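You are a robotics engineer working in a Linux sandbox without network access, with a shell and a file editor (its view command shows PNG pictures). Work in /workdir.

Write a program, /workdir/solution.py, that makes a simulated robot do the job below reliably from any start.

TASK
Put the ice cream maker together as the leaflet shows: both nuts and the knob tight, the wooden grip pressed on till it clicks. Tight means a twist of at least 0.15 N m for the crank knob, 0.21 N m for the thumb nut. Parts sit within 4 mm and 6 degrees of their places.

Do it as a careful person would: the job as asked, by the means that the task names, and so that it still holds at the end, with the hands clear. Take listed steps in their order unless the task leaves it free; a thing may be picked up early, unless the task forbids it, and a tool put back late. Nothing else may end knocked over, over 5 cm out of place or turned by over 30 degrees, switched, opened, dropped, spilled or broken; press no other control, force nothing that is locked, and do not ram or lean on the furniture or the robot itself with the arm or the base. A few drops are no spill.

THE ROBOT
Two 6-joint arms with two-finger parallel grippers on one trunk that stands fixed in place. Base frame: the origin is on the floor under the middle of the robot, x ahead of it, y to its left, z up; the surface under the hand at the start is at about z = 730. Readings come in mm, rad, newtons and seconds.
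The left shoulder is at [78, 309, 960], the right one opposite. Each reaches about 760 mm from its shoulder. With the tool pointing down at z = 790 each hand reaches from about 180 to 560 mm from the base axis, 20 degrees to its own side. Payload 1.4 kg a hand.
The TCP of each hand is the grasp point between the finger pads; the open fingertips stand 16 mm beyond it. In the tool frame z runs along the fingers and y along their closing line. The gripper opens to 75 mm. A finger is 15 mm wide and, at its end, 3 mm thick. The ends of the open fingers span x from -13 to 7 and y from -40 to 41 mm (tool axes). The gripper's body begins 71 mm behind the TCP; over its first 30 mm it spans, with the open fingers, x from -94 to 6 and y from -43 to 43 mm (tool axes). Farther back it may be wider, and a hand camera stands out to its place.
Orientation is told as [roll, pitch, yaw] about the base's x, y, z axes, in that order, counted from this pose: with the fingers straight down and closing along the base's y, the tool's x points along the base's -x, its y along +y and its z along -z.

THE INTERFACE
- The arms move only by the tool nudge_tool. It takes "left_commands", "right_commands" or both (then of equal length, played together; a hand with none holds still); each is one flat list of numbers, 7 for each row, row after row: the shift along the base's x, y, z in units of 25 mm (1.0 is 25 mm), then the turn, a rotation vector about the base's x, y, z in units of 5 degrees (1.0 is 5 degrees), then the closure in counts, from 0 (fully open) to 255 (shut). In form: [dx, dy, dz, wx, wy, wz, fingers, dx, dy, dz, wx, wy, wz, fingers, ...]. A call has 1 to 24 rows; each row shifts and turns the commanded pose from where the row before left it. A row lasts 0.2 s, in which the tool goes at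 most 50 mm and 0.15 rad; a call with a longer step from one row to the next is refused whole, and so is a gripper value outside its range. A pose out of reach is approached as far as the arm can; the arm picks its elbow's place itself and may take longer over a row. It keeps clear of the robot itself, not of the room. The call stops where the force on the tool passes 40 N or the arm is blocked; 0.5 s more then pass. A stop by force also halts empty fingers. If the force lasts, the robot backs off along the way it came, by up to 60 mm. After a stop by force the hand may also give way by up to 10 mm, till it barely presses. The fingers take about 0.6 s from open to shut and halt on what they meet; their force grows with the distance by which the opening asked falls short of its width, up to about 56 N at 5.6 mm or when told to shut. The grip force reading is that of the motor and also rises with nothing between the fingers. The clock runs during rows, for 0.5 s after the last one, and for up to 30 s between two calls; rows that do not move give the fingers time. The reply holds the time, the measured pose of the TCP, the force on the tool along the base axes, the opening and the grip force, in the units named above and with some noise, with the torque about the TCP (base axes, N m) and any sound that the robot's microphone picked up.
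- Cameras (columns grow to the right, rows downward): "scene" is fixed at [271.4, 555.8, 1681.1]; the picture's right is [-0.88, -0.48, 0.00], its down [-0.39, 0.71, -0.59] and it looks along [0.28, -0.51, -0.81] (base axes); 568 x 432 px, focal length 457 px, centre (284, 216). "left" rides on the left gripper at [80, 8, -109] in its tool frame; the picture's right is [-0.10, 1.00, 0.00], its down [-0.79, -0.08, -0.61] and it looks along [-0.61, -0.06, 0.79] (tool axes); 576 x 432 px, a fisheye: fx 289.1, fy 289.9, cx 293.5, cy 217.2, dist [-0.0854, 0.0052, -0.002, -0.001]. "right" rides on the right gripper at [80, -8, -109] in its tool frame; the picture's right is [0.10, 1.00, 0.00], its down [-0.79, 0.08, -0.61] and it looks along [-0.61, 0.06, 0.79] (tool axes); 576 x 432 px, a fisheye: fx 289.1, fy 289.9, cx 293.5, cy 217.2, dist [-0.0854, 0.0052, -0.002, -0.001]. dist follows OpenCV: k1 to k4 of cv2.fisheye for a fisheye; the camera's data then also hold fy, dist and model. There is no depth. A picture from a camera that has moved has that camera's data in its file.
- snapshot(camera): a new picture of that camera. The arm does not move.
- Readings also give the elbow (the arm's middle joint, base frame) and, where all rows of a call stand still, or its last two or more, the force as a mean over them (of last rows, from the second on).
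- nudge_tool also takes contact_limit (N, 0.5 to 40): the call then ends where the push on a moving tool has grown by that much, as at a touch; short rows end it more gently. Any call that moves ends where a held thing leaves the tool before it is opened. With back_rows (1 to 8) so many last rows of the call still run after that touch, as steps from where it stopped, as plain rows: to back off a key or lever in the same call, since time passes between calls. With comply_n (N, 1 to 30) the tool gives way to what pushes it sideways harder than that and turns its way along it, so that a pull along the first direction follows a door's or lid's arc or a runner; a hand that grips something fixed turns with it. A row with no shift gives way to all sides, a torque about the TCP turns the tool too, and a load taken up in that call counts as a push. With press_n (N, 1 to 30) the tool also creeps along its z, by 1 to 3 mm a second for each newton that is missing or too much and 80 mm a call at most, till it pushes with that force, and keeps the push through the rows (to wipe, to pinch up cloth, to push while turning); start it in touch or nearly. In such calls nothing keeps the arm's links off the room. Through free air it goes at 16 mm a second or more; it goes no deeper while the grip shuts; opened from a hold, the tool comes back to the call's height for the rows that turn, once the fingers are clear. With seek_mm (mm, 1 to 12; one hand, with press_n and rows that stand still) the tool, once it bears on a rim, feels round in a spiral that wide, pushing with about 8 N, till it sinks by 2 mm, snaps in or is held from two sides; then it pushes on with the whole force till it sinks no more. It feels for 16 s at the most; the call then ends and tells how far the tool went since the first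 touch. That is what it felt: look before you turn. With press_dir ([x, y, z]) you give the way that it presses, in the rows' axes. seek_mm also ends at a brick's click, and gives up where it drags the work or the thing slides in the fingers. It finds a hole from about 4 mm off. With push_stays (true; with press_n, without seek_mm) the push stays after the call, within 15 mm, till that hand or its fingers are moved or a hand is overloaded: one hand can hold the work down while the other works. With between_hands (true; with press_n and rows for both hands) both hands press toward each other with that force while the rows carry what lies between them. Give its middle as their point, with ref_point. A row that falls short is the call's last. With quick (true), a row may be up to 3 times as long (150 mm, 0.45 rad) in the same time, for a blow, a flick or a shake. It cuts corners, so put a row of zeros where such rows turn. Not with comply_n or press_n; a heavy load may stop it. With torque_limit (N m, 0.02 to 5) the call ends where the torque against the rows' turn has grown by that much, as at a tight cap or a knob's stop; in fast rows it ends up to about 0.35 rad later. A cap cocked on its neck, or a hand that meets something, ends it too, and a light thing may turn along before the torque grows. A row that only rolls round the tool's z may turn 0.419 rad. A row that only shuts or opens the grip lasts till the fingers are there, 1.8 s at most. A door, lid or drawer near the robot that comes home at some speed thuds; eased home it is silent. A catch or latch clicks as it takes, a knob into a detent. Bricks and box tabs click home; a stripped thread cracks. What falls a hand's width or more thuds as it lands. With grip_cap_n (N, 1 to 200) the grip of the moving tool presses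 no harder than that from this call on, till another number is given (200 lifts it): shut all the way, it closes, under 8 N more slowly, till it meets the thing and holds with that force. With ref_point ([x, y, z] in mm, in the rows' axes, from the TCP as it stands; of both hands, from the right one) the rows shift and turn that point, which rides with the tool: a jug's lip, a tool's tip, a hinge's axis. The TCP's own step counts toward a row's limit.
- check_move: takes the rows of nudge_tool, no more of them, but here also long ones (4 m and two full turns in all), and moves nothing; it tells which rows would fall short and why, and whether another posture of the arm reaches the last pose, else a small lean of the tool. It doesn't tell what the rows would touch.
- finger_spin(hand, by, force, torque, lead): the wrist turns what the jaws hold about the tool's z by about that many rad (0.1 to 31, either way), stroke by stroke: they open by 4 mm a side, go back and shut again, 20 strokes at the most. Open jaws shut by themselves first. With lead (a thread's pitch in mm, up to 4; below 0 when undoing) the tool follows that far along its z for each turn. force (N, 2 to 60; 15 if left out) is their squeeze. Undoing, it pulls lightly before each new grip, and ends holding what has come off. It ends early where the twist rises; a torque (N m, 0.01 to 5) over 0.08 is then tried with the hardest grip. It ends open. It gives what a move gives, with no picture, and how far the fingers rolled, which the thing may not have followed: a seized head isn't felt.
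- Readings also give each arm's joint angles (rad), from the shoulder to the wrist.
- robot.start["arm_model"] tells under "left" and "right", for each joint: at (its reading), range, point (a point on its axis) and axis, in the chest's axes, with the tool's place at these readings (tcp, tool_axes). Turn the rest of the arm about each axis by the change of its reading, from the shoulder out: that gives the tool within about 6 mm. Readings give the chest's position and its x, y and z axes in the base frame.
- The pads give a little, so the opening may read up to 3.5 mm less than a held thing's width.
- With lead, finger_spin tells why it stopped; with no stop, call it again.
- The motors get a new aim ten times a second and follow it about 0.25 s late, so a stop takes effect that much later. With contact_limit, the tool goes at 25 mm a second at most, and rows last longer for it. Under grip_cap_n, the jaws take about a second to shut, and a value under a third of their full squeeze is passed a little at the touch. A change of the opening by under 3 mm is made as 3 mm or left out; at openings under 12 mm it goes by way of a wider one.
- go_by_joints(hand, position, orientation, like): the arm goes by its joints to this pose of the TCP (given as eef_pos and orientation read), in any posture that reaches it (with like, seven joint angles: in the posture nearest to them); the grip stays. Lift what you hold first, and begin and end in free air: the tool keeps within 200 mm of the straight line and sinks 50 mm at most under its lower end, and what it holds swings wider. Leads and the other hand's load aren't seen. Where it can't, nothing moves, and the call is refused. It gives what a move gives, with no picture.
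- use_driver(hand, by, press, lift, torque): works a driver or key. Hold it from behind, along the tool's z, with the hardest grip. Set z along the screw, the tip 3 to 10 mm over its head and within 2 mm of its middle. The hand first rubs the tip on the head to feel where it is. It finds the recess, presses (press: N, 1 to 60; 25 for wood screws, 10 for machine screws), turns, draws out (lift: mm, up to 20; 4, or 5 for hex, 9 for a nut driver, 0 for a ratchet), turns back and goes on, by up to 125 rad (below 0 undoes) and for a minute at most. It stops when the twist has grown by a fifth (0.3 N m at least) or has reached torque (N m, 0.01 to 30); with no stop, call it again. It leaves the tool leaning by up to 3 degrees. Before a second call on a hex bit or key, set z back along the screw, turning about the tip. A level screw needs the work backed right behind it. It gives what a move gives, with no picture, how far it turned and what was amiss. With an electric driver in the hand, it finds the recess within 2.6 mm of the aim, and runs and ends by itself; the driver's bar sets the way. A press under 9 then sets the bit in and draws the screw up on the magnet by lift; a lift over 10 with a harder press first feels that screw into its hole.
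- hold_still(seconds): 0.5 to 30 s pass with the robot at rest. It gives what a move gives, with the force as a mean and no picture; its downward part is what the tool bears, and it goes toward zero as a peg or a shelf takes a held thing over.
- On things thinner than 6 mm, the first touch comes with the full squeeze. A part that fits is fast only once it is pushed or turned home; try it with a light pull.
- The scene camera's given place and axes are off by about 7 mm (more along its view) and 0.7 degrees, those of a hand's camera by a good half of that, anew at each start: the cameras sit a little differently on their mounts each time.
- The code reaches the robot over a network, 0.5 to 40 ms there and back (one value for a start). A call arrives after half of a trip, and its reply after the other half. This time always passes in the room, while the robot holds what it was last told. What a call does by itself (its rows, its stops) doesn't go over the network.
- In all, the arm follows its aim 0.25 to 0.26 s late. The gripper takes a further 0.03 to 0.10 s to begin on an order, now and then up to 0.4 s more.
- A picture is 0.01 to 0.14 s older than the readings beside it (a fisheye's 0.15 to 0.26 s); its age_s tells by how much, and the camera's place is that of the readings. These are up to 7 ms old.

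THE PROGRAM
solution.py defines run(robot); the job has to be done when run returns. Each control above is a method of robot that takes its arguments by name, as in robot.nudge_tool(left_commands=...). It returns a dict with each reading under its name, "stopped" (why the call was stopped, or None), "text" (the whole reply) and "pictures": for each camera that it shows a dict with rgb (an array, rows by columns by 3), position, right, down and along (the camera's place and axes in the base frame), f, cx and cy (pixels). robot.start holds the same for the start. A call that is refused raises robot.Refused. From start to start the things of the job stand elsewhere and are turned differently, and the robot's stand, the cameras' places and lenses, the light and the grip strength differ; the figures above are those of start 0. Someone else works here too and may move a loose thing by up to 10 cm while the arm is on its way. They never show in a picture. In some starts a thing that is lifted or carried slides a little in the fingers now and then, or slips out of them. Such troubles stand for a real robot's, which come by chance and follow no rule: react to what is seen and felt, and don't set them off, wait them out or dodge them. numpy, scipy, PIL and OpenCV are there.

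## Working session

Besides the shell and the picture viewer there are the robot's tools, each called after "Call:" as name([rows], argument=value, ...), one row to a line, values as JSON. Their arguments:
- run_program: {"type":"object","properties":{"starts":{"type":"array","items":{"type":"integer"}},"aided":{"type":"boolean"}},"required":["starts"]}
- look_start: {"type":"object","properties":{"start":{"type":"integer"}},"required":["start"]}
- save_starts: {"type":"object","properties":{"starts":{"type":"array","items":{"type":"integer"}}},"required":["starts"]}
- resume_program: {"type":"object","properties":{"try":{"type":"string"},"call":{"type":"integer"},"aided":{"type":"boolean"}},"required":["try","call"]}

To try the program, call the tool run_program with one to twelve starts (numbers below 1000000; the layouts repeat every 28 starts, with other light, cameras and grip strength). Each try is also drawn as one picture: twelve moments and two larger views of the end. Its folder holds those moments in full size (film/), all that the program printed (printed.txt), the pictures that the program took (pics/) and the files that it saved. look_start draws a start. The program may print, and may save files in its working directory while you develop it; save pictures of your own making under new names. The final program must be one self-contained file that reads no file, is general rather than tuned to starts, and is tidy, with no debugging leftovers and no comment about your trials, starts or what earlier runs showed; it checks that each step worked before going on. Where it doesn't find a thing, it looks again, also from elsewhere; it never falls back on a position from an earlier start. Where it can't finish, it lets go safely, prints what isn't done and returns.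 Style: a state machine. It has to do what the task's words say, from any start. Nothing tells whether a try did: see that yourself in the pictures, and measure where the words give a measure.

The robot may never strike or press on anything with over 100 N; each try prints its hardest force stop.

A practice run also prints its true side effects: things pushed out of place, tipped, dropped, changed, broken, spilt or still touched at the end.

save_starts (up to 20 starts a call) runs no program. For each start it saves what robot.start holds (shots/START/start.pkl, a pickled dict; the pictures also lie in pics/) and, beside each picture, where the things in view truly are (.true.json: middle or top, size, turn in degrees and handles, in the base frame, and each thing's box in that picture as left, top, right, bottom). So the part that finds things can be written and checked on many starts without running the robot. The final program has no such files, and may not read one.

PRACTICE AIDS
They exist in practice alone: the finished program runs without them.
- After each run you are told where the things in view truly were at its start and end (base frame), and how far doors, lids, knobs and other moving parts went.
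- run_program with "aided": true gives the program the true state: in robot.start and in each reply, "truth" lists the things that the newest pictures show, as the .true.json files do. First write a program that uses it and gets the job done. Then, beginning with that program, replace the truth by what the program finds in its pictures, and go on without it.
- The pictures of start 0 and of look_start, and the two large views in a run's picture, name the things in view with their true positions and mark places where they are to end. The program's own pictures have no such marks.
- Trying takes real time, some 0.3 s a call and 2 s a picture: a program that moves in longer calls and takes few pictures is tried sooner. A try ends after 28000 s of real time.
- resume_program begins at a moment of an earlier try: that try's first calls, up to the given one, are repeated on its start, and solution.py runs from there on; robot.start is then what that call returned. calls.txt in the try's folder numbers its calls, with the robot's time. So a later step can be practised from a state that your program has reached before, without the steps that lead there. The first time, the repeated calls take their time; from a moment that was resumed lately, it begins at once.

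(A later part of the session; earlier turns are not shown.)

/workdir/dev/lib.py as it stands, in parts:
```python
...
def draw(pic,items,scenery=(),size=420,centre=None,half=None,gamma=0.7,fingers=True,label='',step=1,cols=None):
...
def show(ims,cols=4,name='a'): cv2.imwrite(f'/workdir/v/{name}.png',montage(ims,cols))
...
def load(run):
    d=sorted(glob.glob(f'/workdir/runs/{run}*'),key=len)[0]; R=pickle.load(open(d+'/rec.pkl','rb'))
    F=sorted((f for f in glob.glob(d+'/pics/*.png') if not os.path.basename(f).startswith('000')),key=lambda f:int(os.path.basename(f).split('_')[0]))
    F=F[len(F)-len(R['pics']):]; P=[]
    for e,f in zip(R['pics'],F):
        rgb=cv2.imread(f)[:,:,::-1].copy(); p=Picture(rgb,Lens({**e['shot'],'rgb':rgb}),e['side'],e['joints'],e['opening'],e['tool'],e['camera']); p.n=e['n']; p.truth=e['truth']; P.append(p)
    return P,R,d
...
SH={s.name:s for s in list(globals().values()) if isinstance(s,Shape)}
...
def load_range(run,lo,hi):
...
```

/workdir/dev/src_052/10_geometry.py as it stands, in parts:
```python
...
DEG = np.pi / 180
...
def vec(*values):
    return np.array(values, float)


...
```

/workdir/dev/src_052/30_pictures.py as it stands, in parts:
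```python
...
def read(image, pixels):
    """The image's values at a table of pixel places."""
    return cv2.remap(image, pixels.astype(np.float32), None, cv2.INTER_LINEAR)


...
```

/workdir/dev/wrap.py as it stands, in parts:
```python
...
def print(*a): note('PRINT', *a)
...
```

```bash
cd /workdir && cat dev/lib.py; cat dev/src/60_arms.py
```

```text
"""dev helpers: loads the final-code modules and adds drawing / parameter fitting"""
import pickle,glob,sys,time,json,os
import numpy as np
for _f in sorted(glob.glob('/workdir/dev/src/*.py')): exec(compile(open(_f).read(),_f,'exec'))
np.set_printoptions(precision=2,suppress=True,linewidth=220)
SIDE={'left':1,'right':-1}
def montage(ims,cols):
    h=max(i.shape[0] for i in ims); w=max(i.shape[1] for i in ims)
    rows=(len(ims)+cols-1)//cols
    M=np.zeros((rows*h,cols*w,3),np.uint8)
    for k,i in enumerate(ims): M[k//cols*h:k//cols*h+i.shape[0],k%cols*w:k%cols*w+i.shape[1]]=i
    return M
def draw(pic,items,scenery=(),size=420,centre=None,half=None,gamma=0.7,fingers=True,label='',step=1,cols=None):
    tr=[]
    for mesh,T in items:
        oth=[(m,t) for m,t in items if m is not mesh or t is not T]
        tr.append(Trace(mesh,T,pic,[*scenery,*oth,*(pic.hand(mesh) if fingers else [])],1500).pixels)
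    P=np.vstack(tr) if tr else np.zeros((0,2))
    if centre is None:
        if len(P)==0: centre,half=vec(288,216),288
        else: centre=(P.min(0)+P.max(0))/2; half=half or (P.max(0)-P.min(0)).max()/2*1.15+8
    s=size/(2*half); A=np.array([[s,0,size/2-s*centre[0]],[0,s,size/2-s*centre[1]]])
    im=cv2.warpAffine((255*(pic.rgb[:,:,::-1]/255)**gamma).astype(np.uint8),A,(size,size),flags=cv2.INTER_CUBIC)
    for k,p in enumerate(tr):
        for u in (p@A[:,:2].T+A[:,2])[::step]: cv2.circle(im,tuple((u*16).round().astype(int)),12,(cols or [(255,0,255),(255,255,0),(0,255,255),(255,80,0)])[k%len(cols or 'abcd')],-1,cv2.LINE_AA,4)
    cv2.putText(im,label,(3,14),0,0.45,(0,255,255),1)
    return im
def show(ims,cols=4,name='a'): cv2.imwrite(f'/workdir/v/{name}.png',montage(ims,cols))
def fitparams(build,P,sig,obs,poses,doubts,reaches=(5,4,3,2.5,2,2,2),scen=None,picdoubt=None):
    """build(P,k)->Mesh for observation k; obs: list of (picture, pose index); poses fitted too"""
    names=list(sig); P=dict(P); P0=dict(P); n=len(names); pri=list(poses); poses=list(poses); m=len(poses)
    for reach in reaches:
        cache={}; Js=[];PL=[];ST=[]
        for k,(pic,g) in enumerate(obs):
            key=round(pic.opening) if build.__code__.co_argcount>1 else 0
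            if key not in cache:
                b=(lambda p:build(p,pic)) if build.__code__.co_argcount>1 else build
                M=b(P); cache[key]=M,np.array([(b({**P,a:P[a]+0.01}).vertices-M.vertices)/0.01 for a in names])
            M,dV=cache[key]; T=poses[g]
            t=Trace(M,T,pic,(scen(k,poses) if scen else pic.hand()),900)
            if len(t.pixels)<4: continue
            X=apply(inverse(T),t.points); a,b=M.vertices[M.edges[:,0]],M.vertices[M.edges[:,1]]
            u=np.clip(((X[:,None]-a)*(b-a)).sum(-1)/((b-a)**2).sum(-1),0,1); e=length(a+u[...,None]*(b-a)-X[:,None]).argmin(1); u=u[np.arange(len(e)),e][:,None]
            D=(dV[:,M.edges[e,0]]*(1-u)+dV[:,M.edges[e,1]]*u)@T[:3,:3].T
            J=np.zeros((len(X),n+6*m)); J[:,:n]=np.einsum('pni,ni->np',D,t.rates[:,:3]); J[:,n+6*g:n+6*g+6]=t.rates
            pl,st=t.peaks(reach); Js.append(J);PL.append(pl);ST.append(st)
        J,pl,st=map(np.vstack,(Js,PL,ST)); import scipy.linalg as sl
        K=sl.block_diag(np.diag([1/sig[a]**2 for a in names]),*[np.linalg.inv(d) for d in doubts])
        gone=np.r_[[P[a]-P0[a] for a in names],np.concatenate([np.concatenate(difference(a,b)) for a,b in zip(poses,pri)])]; x=np.zeros(len(K)); r=np.arange(len(J))
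        for w in np.geomspace(reach/2,max(reach/4,0.6),6):
            lk=st*np.exp(-0.5*((pl-(J@x)[:,None])/w)**2); b=lk.argmax(1); W=J.T*lk[r,b]; H=K+W@J; x=np.linalg.solve(H,W@pl[r,b]-K@gone)
        for i,a in enumerate(names): P[a]+=x[i]
        poses=[moved(T,x[n+6*g:][:3],x[n+6*g:][3:6]) for g,T in enumerate(poses)]
    sd=np.sqrt(np.diag(np.linalg.inv(H)))
    print('support %.2f'%lk.max(1).mean(),' '.join(f'{a}={P[a]:.2f}({sd[i]:.2f})' for i,a in enumerate(names)))
    return P,poses
def old_dataset(run,cache=True):
    f=f'/workdir/runs/{run}/cal.pkl'
    L=[l for l in pickle.load(open(f'/workdir/runs/{run}/log.pkl','rb')) if l['hand']!='scene' and l['tag']!='hand']
    P=[]; truth={}
    for l in L:
        h=l['hand']; s=SIDE[h]; R=l['read']
        q=inverse_kinematics(s,pose(R[h+'_eef_pos'],Rotation.from_euler('xyz',R[h+'_orientation']).as_matrix()@FINGERS_DOWN))
        q=(q+np.delete(R[h+'_joint angles'],2))/2
        qc=inverse_kinematics(s,pose(*l['cmd'][h])) if 'cmd' in l else None
        q=q+sag(s,q,(q-qc) if qc is not None else np.zeros(6)); T=forward(s,q)
        P.append(Picture(l['pic']['rgb'],Lens(l['pic']),s,q,R[h+'_gripper_width'],T,T@nominal_mount(s))); P[-1].tag=l['tag']
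        for t in l['truth'] or []: truth.setdefault((t['name'],tuple(np.round(np.array(t['centre'])/30))),t)
    if cache and os.path.exists(f): res,C=pickle.load(open(f,'rb'))
    else:
        res=calibrate(P); C=[(p.tool,p.camera) for p in P]; pickle.dump((res,C),open(f,'wb'))
    for p,(a,b) in zip(P,C): p.tool,p.camera=a,b
    return P,list(truth.values()),res
def load(run):
    d=sorted(glob.glob(f'/workdir/runs/{run}*'),key=len)[0]; R=pickle.load(open(d+'/rec.pkl','rb'))
    F=sorted((f for f in glob.glob(d+'/pics/*.png') if not os.path.basename(f).startswith('000')),key=lambda f:int(os.path.basename(f).split('_')[0]))
    F=F[len(F)-len(R['pics']):]; P=[]
    for e,f in zip(R['pics'],F):
        rgb=cv2.imread(f)[:,:,::-1].copy(); p=Picture(rgb,Lens({**e['shot'],'rgb':rgb}),e['side'],e['joints'],e['opening'],e['tool'],e['camera']); p.n=e['n']; p.truth=e['truth']; P.append(p)
    return P,R,d
def survey(run,cache=True):
    P,R,d=load(run); P=P[:20]; f=d+'/cal.pkl'; truth={}
    for p in P:
        for t in p.truth or []: truth.setdefault((t['name'],tuple(t['centre'])),t)
    if cache and os.path.exists(f): res,C=pickle.load(open(f,'rb'))
    else:
        res=calibrate(P); C=[(p.tool,p.camera) for p in P]; pickle.dump((res,C),open(f,'wb'))
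    for p,(a,b) in zip(P,C): p.tool,p.camera=a,b
    return P,list(truth.values()),res
def tpose(t):
    T=upright((*t['centre'][:2],TABLE),t['yaw']*DEG); return T
def planeview(pic,T,origin,ux,uy,rx,ry,res,grid=10,gamma=0.7):
    xs=np.arange(rx[0],rx[1],res); ys=np.arange(ry[1],ry[0],-res)
    X=vec(*origin)+xs[None,:,None]*vec(*ux)+ys[:,None,None]*vec(*uy)
    im=cv2.remap((255*(pic.rgb[:,:,::-1]/255)**gamma).astype(np.uint8),pic.project(apply(T,X)).astype(np.float32),None,cv2.INTER_CUBIC)
    for x in range(int(np.ceil(rx[0]/grid)*grid),int(rx[1]),grid):
        u=int((x-rx[0])/res); cv2.putText(im,str(x),(u-8,10),0,0.3,(0,0,255),1)
        for y in range(int(np.ceil(ry[0]/grid)*grid),int(ry[1]),grid): cv2.circle(im,(u,int((ry[1]-y)/res)),1,(255,0,255),-1)
    for y in range(int(np.ceil(ry[0]/grid)*grid),int(ry[1]),grid): cv2.putText(im,str(y),(0,int((ry[1]-y)/res)+3),0,0.3,(0,0,255),1)
    return im
def sideview(pic,T,at,rx,rz,res,grid=10):
    e=apply(inverse(T),pic.eye)-vec(*at); u=unit(np.cross(UP,e)); return planeview(pic,T,at,u,UP,rx,rz,res,grid)
_BUSH=Mesh(lathe((15,0),(15,9),(7,9),(7,0),hollow=True))
def to_truth(P,truth):
    """moves the pictures of a dataset into the truth's frame (yaw and shift from bushing and can)"""
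    A=[];B=[]
    for t in truth:
        m={'cream can':Mesh(lathe((50,0),(50,140),(48.5,140),(48.5,2))),'white bushing':_BUSH}.get(t['name'])
        if m is None: continue
        T=tpose(t); c=vec(*t['centre']); pics=sorted([p for p in P if p.sees(c[None],p.hand())[0]],key=lambda p:length(p.eye-c))[:12]
        r=max((fit(m,moved(T,(dx,dy,-4)),spread(6,4),pics) for dx in (-12,0,12) for dy in (-14,0,14)),key=lambda r:r.support)
        A.append(r.pose[:3,3]); B.append(T[:3,3])
        if m is _BUSH: k=len(A)-1
    a=wrap(bearing(B[1]-B[0])-bearing(A[1]-A[0])); G=pose(B[k]-rot_z(a)@A[k],rot_z(a))
    return G
def in_truth(run):
    P,truth,res=survey(run) if run[:3]>'011' else old_dataset(run); f=glob.glob(f'/workdir/runs/{run}')[0]+'/G.pkl'
    if not os.path.exists(f): pickle.dump(to_truth(P,truth),open(f,'wb'))
    G=pickle.load(open(f,'rb'))
    for p in P: p.tool,p.camera=G@p.tool,G@p.camera
    return P,truth,G
class _Rb:
    Refused=RuntimeError
    def __init__(s,start): s.start=start; s.n=0
def world_at(run,n):
    d=sorted(glob.glob(f'/workdir/runs/{run}*'),key=len)[0]; R=pickle.load(open(d+'/rec.pkl','rb'))
    e=[l[3] for l in R['log'] if l[0]<=n and 'left_eef_pos' in l[3]][-1]
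    w=World(Rig(_Rb(e))); g=dict(globals()); src=open('/workdir/dev/wrap.py').read(); g['_pickle']=pickle
    exec(src[src.index('def restore'):src.index('def _wrap_state')],g); g['restore'](w,f'{d}/state_{n}.pkl'); return w
SH={s.name:s for s in list(globals().values()) if isinstance(s,Shape)}
def pic_at(run,n):
    P,R,d=load(run); k=[i for i,p in enumerate(P) if p.n>=n][0]; p=P[k]; p.e=R['pics'][k]; return p
def shot(run,n,names=None,over=True,**kw):
    """picture n with the fits made in it (or the believed poses of the named parts)"""
    p=pic_at(run,n); F={f[0]:f[2] for f in p.e['fits']}
    items=[(SH[a].mesh,T) for a,T in F.items() if not names or a in names]+[(SH[a].mesh,T) for a,_,_,T in p.e['parts'] if names and a in names and a not in F]
    if 'at' in kw:
        nm,pt=kw.pop('at'); T=F.get(nm,[T for a,_,_,T in p.e['parts'] if a==nm][0]); kw['centre']=p.project(apply(T,pt))
    return draw(p,items if over else [],label=f'{n}',**kw)
def replay(run,side='left',aim0=None):
    """motor angles, aims (by summing the rows), wrench for each call"""
    d=sorted(glob.glob(f'/workdir/runs/{run}*'),key=len)[0]; R=pickle.load(open(d+'/rec.pkl','rb')); out=[]; s=SIDE[side]; C=None if aim0 is None else forward(s,aim0)
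    for n,name,kw,e in R['log']:
        if 'left_eef_pos' not in e: continue
        a=Rig(_Rb(e)).arms[side=='right']
        if name=='nudge_tool' and side+'_commands' in kw and C is not None:
            for r in np.reshape(kw[side+'_commands'],(-1,7)): C=moved(C,r[:3]*25,r[3:6]*5*DEG)
        if C is None or e['stopped'] or 'press_n' in kw: C=forward(s,a.motors)
        out.append((n,name,a.motors,inverse_kinematics(s,C),np.r_[a.force,a.torque],e))
    return out
TRUE_NAME={'wooden tub':'tub','cream can':'can','dasher':'dasher','can lid':'lid','top frame':'top frame','thumb nut':'thumb nut','white bushing':'bushing','crank':'crank','crank knob':'knob','wooden grip':'wooden grip'}
def truths(s):
    th={}
    for k in (s%28,s%28+28):
        for f in glob.glob(f'/workdir/shots/{k}/pics/000_*.true.json'):
            for t in json.load(open(f))['things']:
                if not any(o['name']==t['name'] and length(vec(*o['centre'])-t['centre'])<15 for o in th.values()): th[len(th)]=t
    return list(th.values())
def topview(w,extra=(),scale=0.5,label=''):
    im=np.full((int(900*scale),int(1500*scale),3),255,np.uint8); px=lambda P:np.int32(np.c_[(850-P[:,1])*scale,(900-P[:,0])*scale])
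    cv2.polylines(im,[px(apply(w.table,TABLE_TOP.mesh.vertices[4:8]))],True,(150,150,150))
    for p in w.parts:
        for u in px(p.skin[::3]): cv2.circle(im,tuple(u),0,(200,80,0))
    for u in px(w.clutter): cv2.circle(im,tuple(u),1,(0,160,0))
    for s in (1,-1):
        for r in (5,340,488): cv2.circle(im,tuple(px(arm_base(s)[None])[0]),int(r*scale),(200,200,200))
    for shape,T in extra:
        for u in px(apply(T,shape.mesh.skin(4))[::3]): cv2.circle(im,tuple(u),0,(0,0,255))
    cv2.putText(im,label,(3,14),0,0.5,(0,0,0),1); return im
def srun(s): return [os.path.basename(d) for d in sorted(glob.glob(f'/workdir/runs/03[01]_start{s}')+glob.glob(f'/workdir/runs/029_start{s}'))][-1]
def states(run):
    d=sorted(glob.glob(f'/workdir/runs/{run}*'),key=len)[0]; return sorted(int(f.split('_')[-1][:-4]) for f in glob.glob(d+'/state_*.pkl'))
def load_range(run,lo,hi):
    d=sorted(glob.glob(f'/workdir/runs/{run}*'),key=len)[0]; R=pickle.load(open(d+'/rec.pkl','rb'))
    F=sorted((f for f in glob.glob(d+'/pics/*.png') if not os.path.basename(f).startswith('000')),key=lambda f:int(os.path.basename(f).split('_')[0]))
    F=F[len(F)-len(R['pics']):]; P=[]
    for e,f in zip(R['pics'],F):
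        if not lo<=e['n']<=hi: continue
        rgb=cv2.imread(f)[:,:,::-1].copy(); p=Picture(rgb,Lens({**e['shot'],'rgb':rgb}),e['side'],e['joints'],e['opening'],e['tool'],e['camera']); p.n=e['n']; p.truth=e['truth']; p.e=e; P.append(p)
    return P


# -------------------------------------------------------------------- arms

ROW_SHIFT, ROW_TURN = 45.0, 0.14
STRAIGHT_ELBOW = np.arctan2(-FOREARM[0], FOREARM[2])
STIFFNESS = vec(80, 80, 80, 10, 10, 6.5) * 1000
FRICTION = vec(0.25, 0.8, 0.5, 0.55, 0.5, 0.3) * DEG
WRIST_DRAG = 0.05


class Arm:
    """One arm. Poses and joints are true ones; aim and motors are the motors' angles.

    Its aim leads the motors by the trim that it has learnt, and by what the weight of its load takes.
    """

    def __init__(self, rig, name, side):
        self.rig, self.name, self.side = rig, name, side
        self.offsets, self.mount = np.zeros(6), nominal_mount(side)
        self.closure, self.held_width, self.weight, self.trim = 0, 0.0, 0.0, np.zeros(6)
        self.take_readings()
        self.aim = self.motors

    def take_readings(self):
        """Takes the joint readings, made finer with the reading of the tool's pose."""
        q, position, angles, self.opening, self.force, self.torque = (
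            np.array(self.rig.readings[f"{self.name}_{key}"], float) for key in
            ("joint angles", "eef_pos", "orientation", "gripper_width", "ft_force", "torque"))
        q, self.opening = np.delete(q, 2), float(self.opening)
        T = pose(position, Rotation.from_euler("xyz", angles).as_matrix() @ FINGERS_DOWN)
        weights = vec(5, 5, 5, 1000, 1000, 1000)
        J = weights[:, None] * jacobian(self.side, q, position)
        miss = weights * np.concatenate(difference(T, forward(self.side, q)))
        self.motors = q + np.linalg.solve(J.T @ J + 1e6 * np.eye(6), J.T @ miss)

    @property
    def joints(self):
        q = self.motors + self.offsets
        return q + sag(self.side, q, self.motors - self.aim)

    @property
    def pose(self):
        return self.pose_at(self.joints)

    @property
    def is_empty(self):
        """Whether the fingers have shut on nothing."""
        return self.opening < 0.8

    def pose_at(self, q):
        return self.rig.stand @ forward(self.side, q)

    def leeway(self, q):
        """How far these angles are from the joints' ends and from a straight elbow."""
        motors = q - self.offsets
        return min(*motors - JOINT_LOW, *JOINT_HIGH - motors, motors[2] - STRAIGHT_ELBOW - 10 * DEG)

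    def angles_for(self, T, leeway=0.0):
        """The joint angles for this pose of the tool, or None if it is out of reach."""
        q = inverse_kinematics(self.side, inverse(self.rig.stand) @ T)
        return q if q is not None and self.leeway(q) >= leeway else None

    def within_reach(self, T, leeway=3 * DEG):
        """The tool's pose, leaning outward a little if the arm cannot reach it otherwise."""
        axis = unit(np.cross(T[:3, 3] - arm_base(self.side), UP))
        leaning = (moved(T, turn=axis * lean * DEG) for lean in range(0, 13, 2))
        return next((other for other in leaning if self.angles_for(other, leeway) is not None), T)

    def motors_for(self, goal):
        """The motors' angles for true joint angles or for a pose of the tool."""
        q = goal if goal.ndim == 1 else self.angles_for(goal)
        if q is None:
            raise Setback(f"a pose is out of the {self.name} arm's reach")
        return q - self.offsets - sag(self.side, q)

    def lifting(self, aims, force):
        """These aims, led so that the tool pulls upward with this force."""
        return [q + jacobian(self.side, q, forward(self.side, q)[:3, 3])[2] * force / STIFFNESS for q in aims]

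    def rows(self, aims):
        poses = [forward(self.side, q) for q in (self.aim, *aims)]
        steps = [difference(b, a) for a, b in zip(poses, poses[1:])]
        return [float(v) for shift, turn in steps for v in (*shift / 25, *turn / (5 * DEG), self.closure)]

    def send(self, aims, **options):
        """Takes the motors through these angles, one in each row. Returns whether a torque limit stopped them."""
        for start in range(0, len(aims), 24):
            batch = np.clip(aims[start:start + 24], JOINT_LOW + 0.005, JOINT_HIGH - 0.005)
            stopped = self.rig.call("nudge_tool", **{f"{self.name}_commands": self.rows(batch)}, **options)
            short = "out of reach" in self.rig.readings["text"] and np.any(batch != self.aim)
            self.aim = self.motors if stopped or short else batch[-1]
            if stopped and "torque_limit" in options and "torque" in stopped:
                return True
            if stopped or short:
                raise Setback(f"the {self.name} arm did not get through ({stopped or 'out of reach'})")
        return False

    def paced(self, aims, speed):
        """Rows along a line through these angles that start and end gently."""
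        aims = np.array([self.aim, *aims])
        aims = np.vstack([aims[:1], *[np.linspace(a, b, 5)[1:] for a, b in zip(aims, aims[1:])]])
        poses = [forward(self.side, q) for q in aims]
        steps = [difference(b, a) for a, b in zip(poses, poses[1:])]
        spans = np.cumsum([0] + [max(length(s) / ROW_SHIFT, length(t) / ROW_TURN, 1e-6) for s, t in steps])
        count = int(spans[-1] / speed) + 3
        paces = np.minimum(np.minimum(np.arange(1, count + 1), np.arange(count, 0, -1)), 2.5)
        at = np.cumsum(paces) / paces.sum() * spans[-1]
        return list(np.column_stack([np.interp(at, spans, column) for column in aims.T]))

    def swing(self, *path, speed=1.0):
        """Goes by the joints through these true angles."""
        self.send(self.paced(self.lifting([self.motors_for(q) + self.trim for q in path], self.weight), speed))

    def aims_along(self, *poses):
        """Aims along straight lines of the tool, each ahead of its joint by the friction."""
        start = self.pose
        path, slack = [self.motors], self.motors - self.motors_for(self.joints)
        for a, b in zip((start, *poses), poses):
            shift, turn = difference(b, a)
            count = int(max(length(shift) / 8, length(turn) / 0.05)) + 1
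            path += [self.motors_for(between(a, b, k / count)) + slack for k in range(1, count + 1)]
        path = np.array(path)
        ahead = np.tanh((path[1:] - path[np.maximum(np.arange(len(path) - 1) - 1, 0)]) / (0.15 * DEG))
        return np.array(self.lifting(path[1:] + self.trim + FRICTION * ahead, self.weight))

    def glide(self, *poses, speed=0.25, lead=0.0):
        """Takes the tool along straight lines through these poses."""
        self.send(self.paced(self.aims_along(*poses) + lead, speed))

    def push(self, force):
        """Adds this force to what the tool bears on."""
        self.send(self.paced([self.aim + self.give(force)], 0.25))

    def relax(self, weight=0.0):
        """Stops pushing, and bears this weight only."""
        self.trim, self.weight = np.zeros(6), weight
        self.send(self.paced(self.lifting([self.motors], weight), 0.25))

    def settle(self, T, within, tries=4, speed=0.25):
        """Takes the tool to this pose through free air, and corrects till it is this near."""
        for _ in range(tries):
            self.glide(T, speed=speed)
            self.trim = np.clip(self.trim + 0.5 * (self.angles_for(T, -1) - self.joints), -4 * DEG, 4 * DEG)
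            shift, turn = difference(T, self.pose)
            if length(shift * (1, 1, 0.6)) < within and length(turn) < within * 0.7 * DEG:
                return

    def give(self, force=(0, 0, 0), torque=(0, 0, 0), at=None):
        """How far the aim has to lead the motors for this force and torque (N mm) at a point."""
        point = apply(inverse(self.rig.stand), self.pose[:3, 3] if at is None else at)
        return jacobian(self.side, self.joints, point).T @ np.r_[force, torque] / STIFFNESS

    def ask_width(self, width):
        """The fingers go to this width with the next rows."""
        self.closure = float(np.clip(255 * (1 - width / 75), 0, 255))

    def grip(self, width, force=200.0):
        """Opens to this width, or shuts with this force."""
        self.ask_width(width)
        self.send([self.aim] * 2, grip_cap_n=force)

    def look(self):
        self.rig.call("hold_still", seconds=0.5)
        shot = self.rig.robot.snapshot(camera=self.name)["pictures"][self.name]
        return Picture(shot["rgb"], Lens(shot), self.side, self.joints, self.opening,
                       self.pose, self.pose @ self.mount)


class Rig:
    """The robot with its newest readings. Its stand levels the base frame with the table."""

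    def __init__(self, robot):
        self.robot, self.readings, self.stand, self.heard = robot, robot.start, pose(), ""
        self.arms = [Arm(self, "left", 1), Arm(self, "right", -1)]

    def other(self, arm):
        return self.arms[arm is self.arms[0]]

    def call(self, control, **arguments):
        try:
            self.readings = getattr(self.robot, control)(**arguments)
        except self.robot.Refused as refusal:
            raise Setback(f"{control} was refused: {refusal}") from None
        for arm in self.arms:
            arm.take_readings()
        self.heard += str(self.readings.get("heard", ""))
        return self.readings["stopped"]

    def has_heard_click(self):
        return "click" in self.heard or "snap" in self.heard
```

```bash
cd /workdir && cat > dev/q1.py <<'E'
exec(open('dev/lib.py').read())
P=load_range('053_start10',928,985)
ims=[]
for p in P:
    print(p.n,p.side,[(t['name'],t['centre'],t['yaw']) for t in p.truth if t['name'] in('crank','wooden grip')])
    ims.append(draw(p,[],label=str(p.n),size=500))
show(ims[:6],3)
R=pickle.load(open('runs/053_start10/rec.pkl','rb'))
for n,name,kw,e in R['log']:
    if 956<=n<=972 and 'left_eef_pos' in e:
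        print(n,name,[k for k in kw],len(kw.get('left_commands',kw.get('right_commands',[])))//7,e['left_eef_pos'],e['right_eef_pos'],np.round(np.array(e['right_orientation'])/DEG),e['right_gripper_width'],e['right_ft_force'],e.get('heard'))
E
python3 dev/q1.py
```

```text
930 1 [('crank', [360.0, 219.0, 966.0], -138.0), ('wooden grip', [288.0, -119.0, 742.0], -24.0)]
935 -1 [('crank', [360.0, 219.0, 966.0], -138.0), ('wooden grip', [288.0, -119.0, 742.0], -24.0)]
946 -1 [('crank', [360.0, 219.0, 966.0], -138.0), ('wooden grip', [297.0, -108.0, 788.0], 61.0)]
951 -1 [('crank', [360.0, 219.0, 966.0], -138.0), ('wooden grip', [346.0, 187.0, 1044.0], -93.0)]
957 -1 [('crank', [360.0, 219.0, 966.0], -138.0), ('wooden grip', [333.0, 193.0, 1016.0], -94.0)]
971 1 [('crank', [386.0, 207.0, 966.0], -91.0), ('wooden grip', [386.0, 171.0, 986.0], -25.0)]
978 1 [('crank', [386.0, 207.0, 966.0], -91.0), ('wooden grip', [386.0, 171.0, 986.0], -25.0)]
985 1 [('crank', [386.0, 207.0, 966.0], -91.0), ('wooden grip', [386.0, 171.0, 986.0], -25.0)]
956 hold_still ['seconds'] 0 [232.7, 452.7, 1047.6] [315.8, 189.2, 1029.8] [-178.  -78. -127.] 21.4 [0.1, -0.1, 2.0] None
958 nudge_tool ['right_commands'] 3 [232.7, 452.7, 1047.5] [316.8, 189.3, 1027.9] [-180.  -77. -125.] 21.4 [-0.4, -0.1, 1.1] None
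959 nudge_tool ['right_commands'] 3 [232.7, 452.7, 1047.5] [317.4, 189.3, 1019.1] [-180.  -77. -125.] 21.4 [0.0, 0.5, 1.2] None
960 nudge_tool ['right_commands'] 3 [232.6, 452.7, 1047.5] [316.8, 189.5, 1011.3] [ 179.  -77. -124.] 21.4 [-1.0, 0.5, 1.8] None
961 nudge_tool ['right_commands'] 3 [232.6, 452.7, 1047.5] [315.8, 190.2, 1003.6] [ 179.  -76. -124.] 21.4 [0.1, 0.2, 0.0] None
962 nudge_tool ['right_commands'] 3 [232.6, 452.7, 1047.5] [316.2, 190.7, 999.0] [ 179.  -76. -124.] 21.4 [1.0, -0.4, 1.5] None
963 nudge_tool ['right_commands'] 7 [232.6, 452.7, 1047.5] [315.3, 190.9, 996.7] [ 178.  -77. -123.] 21.4 [-1.4, -2.8, 5.7] None
964 nudge_tool ['right_commands'] 5 [232.6, 452.7, 1047.5] [315.6, 190.8, 998.7] [ 177.  -76. -122.] 21.4 [-0.3, 0.1, 1.6] None
965 nudge_tool ['right_commands', 'grip_cap_n'] 2 [232.6, 452.7, 1047.5] [314.8, 189.9, 992.0] [ 178.  -78. -122.] 39.3 [-1.0, -0.1, 1.1] None
966 nudge_tool ['right_commands'] 5 [232.5, 452.7, 1047.5] [314.0, 187.5, 1009.8] [ 178.  -81. -122.] 39.3 [1.7, 0.5, -2.4] None
967 nudge_tool ['right_commands', 'grip_cap_n'] 2 [232.5, 452.7, 1047.5] [314.5, 187.6, 1010.4] [ 177.  -81. -122.] 75.0 [-0.2, -0.5, -0.7] None
968 nudge_tool ['right_commands'] 24 [232.5, 452.8, 1047.5] [247.9, -456.5, 1031.9] [ -2. -25. -37.] 75.0 [-0.3, -1.8, 0.9] None
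969 nudge_tool ['left_commands'] 11 [330.5, 199.1, 1052.9] [247.7, -456.7, 1032.1] [ -2. -25. -37.] 75.0 [0.0, -0.3, -0.6] None
970 hold_still ['seconds'] 0 [330.5, 199.0, 1052.9] [247.7, -456.7, 1032.2] [ -2. -25. -37.] 75.0 [0.3, -0.4, -0.2] None
972 hold_still ['seconds'] 0 [330.5, 199.0, 1053.0] [247.7, -456.8, 1032.3] [ -2. -25. -37.] 75.0 [1.5, -0.5, 0.4] None
```

View /workdir/v/a.png

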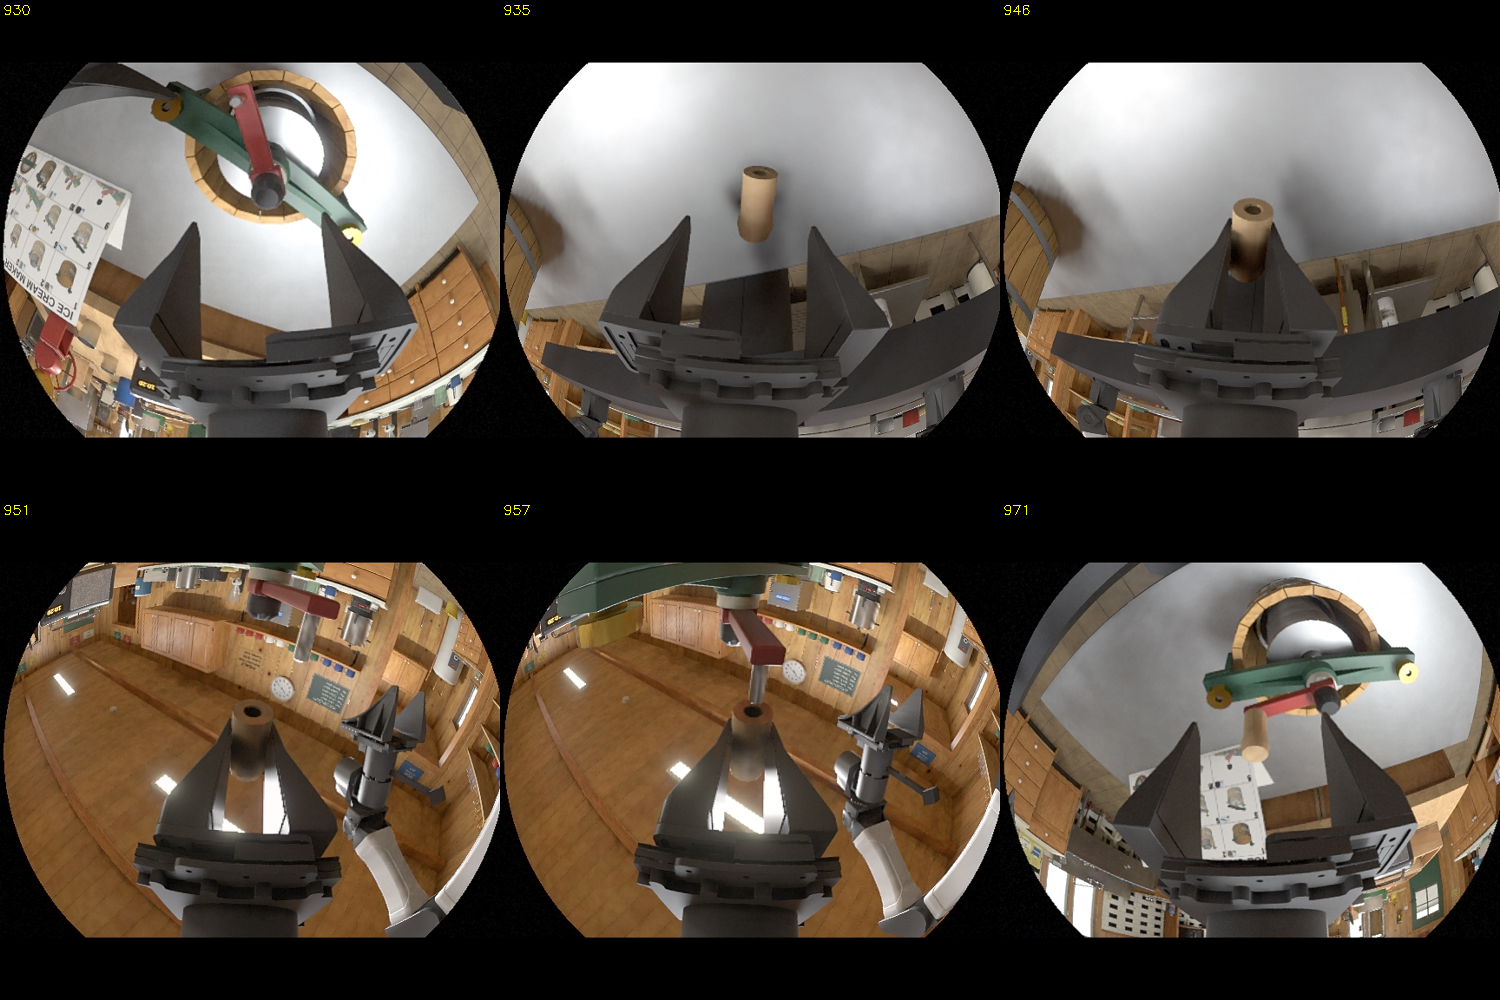

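```bash
cd /workdir && cat > dev/q1.py <<'E'
exec(open('dev/lib.py').read())
P=load_range('053_start8',876,1002)
ims=[]
for p in P:
    print(p.n,p.side,[(t['name'],t['centre'],t['yaw'],t.get('tilt')) for t in p.truth if t['name'] in('crank','dasher','white bushing')])
    if p.n in (878,889,936,964,973,983,997,1001):
        F={f[0]:f[2] for f in p.e['fits']}
        ims.append(draw(p,[(SH[a].mesh,T) for a,T in F.items() if a=='crank'],label=str(p.n),size=400,centre=vec(288,190),half=170,step=3))
show(ims,4)
R=pickle.load(open('runs/053_start8/rec.pkl','rb'))
for n,name,kw,e in R['log']:
    if 962<=n<=996 and 'left_eef_pos' in e:
        print(n,name[:5],len(kw.get('left_commands',kw.get('right_commands',[])))//7,e['left_eef_pos'],np.round(np.array(e['left_orientation'])/DEG),e['left_gripper_width'],e['left_ft_force'],e.get('heard',''))
E
python3 dev/q1.py
```

```text
878 1 [('dasher', [354.0, 146.0, 858.0], -87.0, 0), ('white bushing', [354.0, 147.0, 943.0], 19.0, 0), ('crank', [459.0, -205.0, 786.0], -59.0, 2)]
881 1 [('dasher', [354.0, 146.0, 858.0], -87.0, 0), ('white bushing', [354.0, 147.0, 943.0], 19.0, 0), ('crank', [457.0, -202.0, 817.0], -59.0, 3)]
885 1 [('dasher', [354.0, 146.0, 858.0], -87.0, 0), ('white bushing', [354.0, 147.0, 943.0], 19.0, 0), ('crank', [353.0, 114.0, 1022.0], -89.0, 20)]
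889 1 [('dasher', [354.0, 146.0, 858.0], -87.0, 0), ('white bushing', [354.0, 147.0, 943.0], 19.0, 0), ('crank', [354.0, 116.0, 1007.0], -89.0, 21)]
898 1 [('dasher', [354.0, 146.0, 858.0], -87.0, 0), ('white bushing', [354.0, 146.0, 943.0], 18.0, 0), ('crank', [352.0, 113.0, 1005.0], -90.0, 21)]
905 1 [('dasher', [354.0, 146.0, 858.0], -87.0, 0), ('white bushing', [354.0, 145.0, 943.0], 18.0, 0), ('crank', [354.0, 112.0, 1007.0], -86.0, 21)]
915 1 [('dasher', [354.0, 146.0, 858.0], -87.0, 0), ('white bushing', [354.0, 145.0, 943.0], 18.0, 0), ('crank', [353.0, 115.0, 1007.0], -88.0, 21)]
925 1 [('dasher', [354.0, 145.0, 858.0], -88.0, 0), ('white bushing', [354.0, 145.0, 943.0], 18.0, 0), ('crank', [353.0, 113.0, 1006.0], -88.0, 22)]
936 1 [('dasher', [354.0, 145.0, 858.0], -88.0, 0), ('white bushing', [354.0, 145.0, 943.0], 18.0, 0), ('crank', [356.0, 116.0, 998.0], -88.0, 21)]
945 1 [('dasher', [354.0, 145.0, 858.0], -88.0, 0), ('white bushing', [354.0, 145.0, 943.0], 18.0, 0), ('crank', [353.0, 115.0, 991.0], -91.0, 20)]
954 1 [('dasher', [354.0, 145.0, 858.0], -87.0, 0), ('white bushing', [354.0, 145.0, 943.0], 18.0, 0), ('crank', [357.0, 116.0, 995.0], -86.0, 21)]
964 1 [('dasher', [354.0, 145.0, 858.0], -88.0, 0), ('white bushing', [354.0, 145.0, 943.0], 18.0, 0), ('crank', [350.0, 116.0, 992.0], -97.0, 20)]
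973 1 [('dasher', [354.0, 136.0, 858.0], -88.0, 0), ('white bushing', [354.0, 137.0, 943.0], 18.0, 0), ('crank', [350.0, 108.0, 997.0], -92.0, 21)]
983 1 [('dasher', [354.0, 137.0, 858.0], -88.0, 0), ('white bushing', [355.0, 138.0, 943.0], 17.0, 0), ('crank', [358.0, 105.0, 1010.0], -79.0, 23)]
997 1 [('dasher', [354.0, 138.0, 858.0], -89.0, 0), ('white bushing', [354.0, 138.0, 943.0], 17.0, 0), ('crank', [530.0, -192.0, 748.0], 171.0, 0)]
1001 1 [('dasher', [354.0, 138.0, 858.0], -89.0, 0), ('white bushing', [354.0, 138.0, 943.0], 17.0, 0), ('crank', [530.0, -192.0, 748.0], 171.0, 0)]
962 nudge 5 [350.9, 157.3, 972.7] [ -7. -59. -91.] 23.3 [0.0, 3.6, -2.3] 
963 hold_ 0 [350.9, 157.3, 972.6] [ -7. -59. -91.] 23.3 [-0.4, 4.2, -1.8] 
965 nudge 5 [351.7, 156.6, 972.9] [ -6. -58. -85.] 23.3 [2.4, 8.5, 0.9] 
966 nudge 3 [351.6, 156.4, 972.7] [ -6. -58. -85.] 23.3 [-0.4, 8.3, -1.1] 
967 nudge 3 [351.6, 156.2, 973.0] [ -7. -58. -84.] 23.3 [0.9, 9.2, -0.5] 
968 nudge 3 [351.6, 154.9, 972.9] [ -7. -58. -85.] 23.3 [-2.9, 7.5, 0.4] 
969 nudge 4 [351.7, 148.7, 971.1] [ -6. -60. -85.] 23.3 [0.6, 7.1, 4.5] 
970 nudge 4 [351.7, 149.2, 970.4] [ -6. -60. -86.] 23.3 [-0.6, 7.5, 7.6] 
971 nudge 5 [349.2, 149.7, 976.8] [ -7. -59. -85.] 23.3 [-0.3, 2.2, -3.8] 
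972 hold_ 0 [349.3, 149.6, 976.9] [ -7. -59. -85.] 23.3 [-1.4, 3.8, -2.9] 
974 nudge 9 [343.5, 134.3, 998.2] [ -7. -63. -74.] 23.3 [2.3, 1.3, 0.3] 
975 nudge 4 [346.4, 138.7, 993.0] [ -9. -63. -71.] 23.3 [-0.7, -1.0, -1.5] 
976 nudge 4 [350.5, 142.8, 996.6] [ -6. -63. -72.] 23.3 [1.0, 0.1, -1.1] 
977 nudge 3 [350.0, 146.5, 993.2] [ -7. -62. -71.] 23.3 [-1.5, -2.5, -2.8] 
978 nudge 4 [350.9, 146.3, 986.2] [ -6. -62. -72.] 23.3 [0.1, 0.4, -0.2] 
979 nudge 3 [352.7, 146.1, 982.5] [ -4. -62. -73.] 23.3 [-0.5, -0.6, 3.0] 
980 nudge 5 [353.0, 146.7, 981.8] [ -5. -62. -73.] 23.3 [-0.1, 1.5, 6.0] 
981 nudge 6 [349.4, 145.7, 988.2] [ -6. -62. -72.] 23.3 [-0.6, 0.3, -2.6] 
982 hold_ 0 [349.5, 145.7, 988.2] [ -6. -62. -72.] 23.3 [-0.1, -0.3, -2.0] 
984 nudge 15 [353.9, 137.7, 983.1] [-10. -65. -93.] 23.3 [-2.4, 0.2, -0.2] 
985 nudge 3 [355.0, 139.6, 982.6] [-10. -65. -93.] 23.3 [-1.9, -0.3, -1.2] 
986 nudge 3 [355.7, 139.9, 982.8] [-10. -65. -93.] 23.3 [-0.5, 0.2, -0.6] 
987 nudge 3 [354.4, 139.3, 982.0] [-11. -65. -92.] 23.3 [0.6, 0.8, -0.6] 
988 nudge 4 [355.9, 140.7, 977.7] [ -9. -65. -94.] 23.3 [0.5, -1.1, 1.1] 
989 nudge 3 [355.4, 138.1, 975.5] [-11. -65. -92.] 23.3 [0.1, 0.1, 0.4] 
990 nudge 3 [355.1, 139.6, 974.7] [-11. -65. -92.] 23.3 [-1.7, -1.3, -0.7] 
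991 nudge 4 [353.5, 139.6, 972.2] [-11. -65. -92.] 23.3 [-1.9, -4.6, 1.8] 
992 nudge 4 [353.1, 138.4, 972.7] [-12. -65. -91.] 23.3 [1.4, -0.7, -0.1] 
993 nudge 2 [352.5, 138.5, 971.3] [-13. -65. -89.] 41.3 [2.1, 1.3, 0.5] thud
994 nudge 5 [348.6, 138.8, 1009.8] [ -2. -67. -99.] 41.3 [-0.2, 0.0, -0.7] 
995 nudge 2 [348.4, 138.9, 1011.9] [  -2.  -67. -100.] 74.9 [0.1, -0.1, -0.4] 
996 hold_ 0 [348.4, 138.9, 1012.0] [  -2.  -67. -100.] 74.9 [0.4, -0.2, -0.8] 
```

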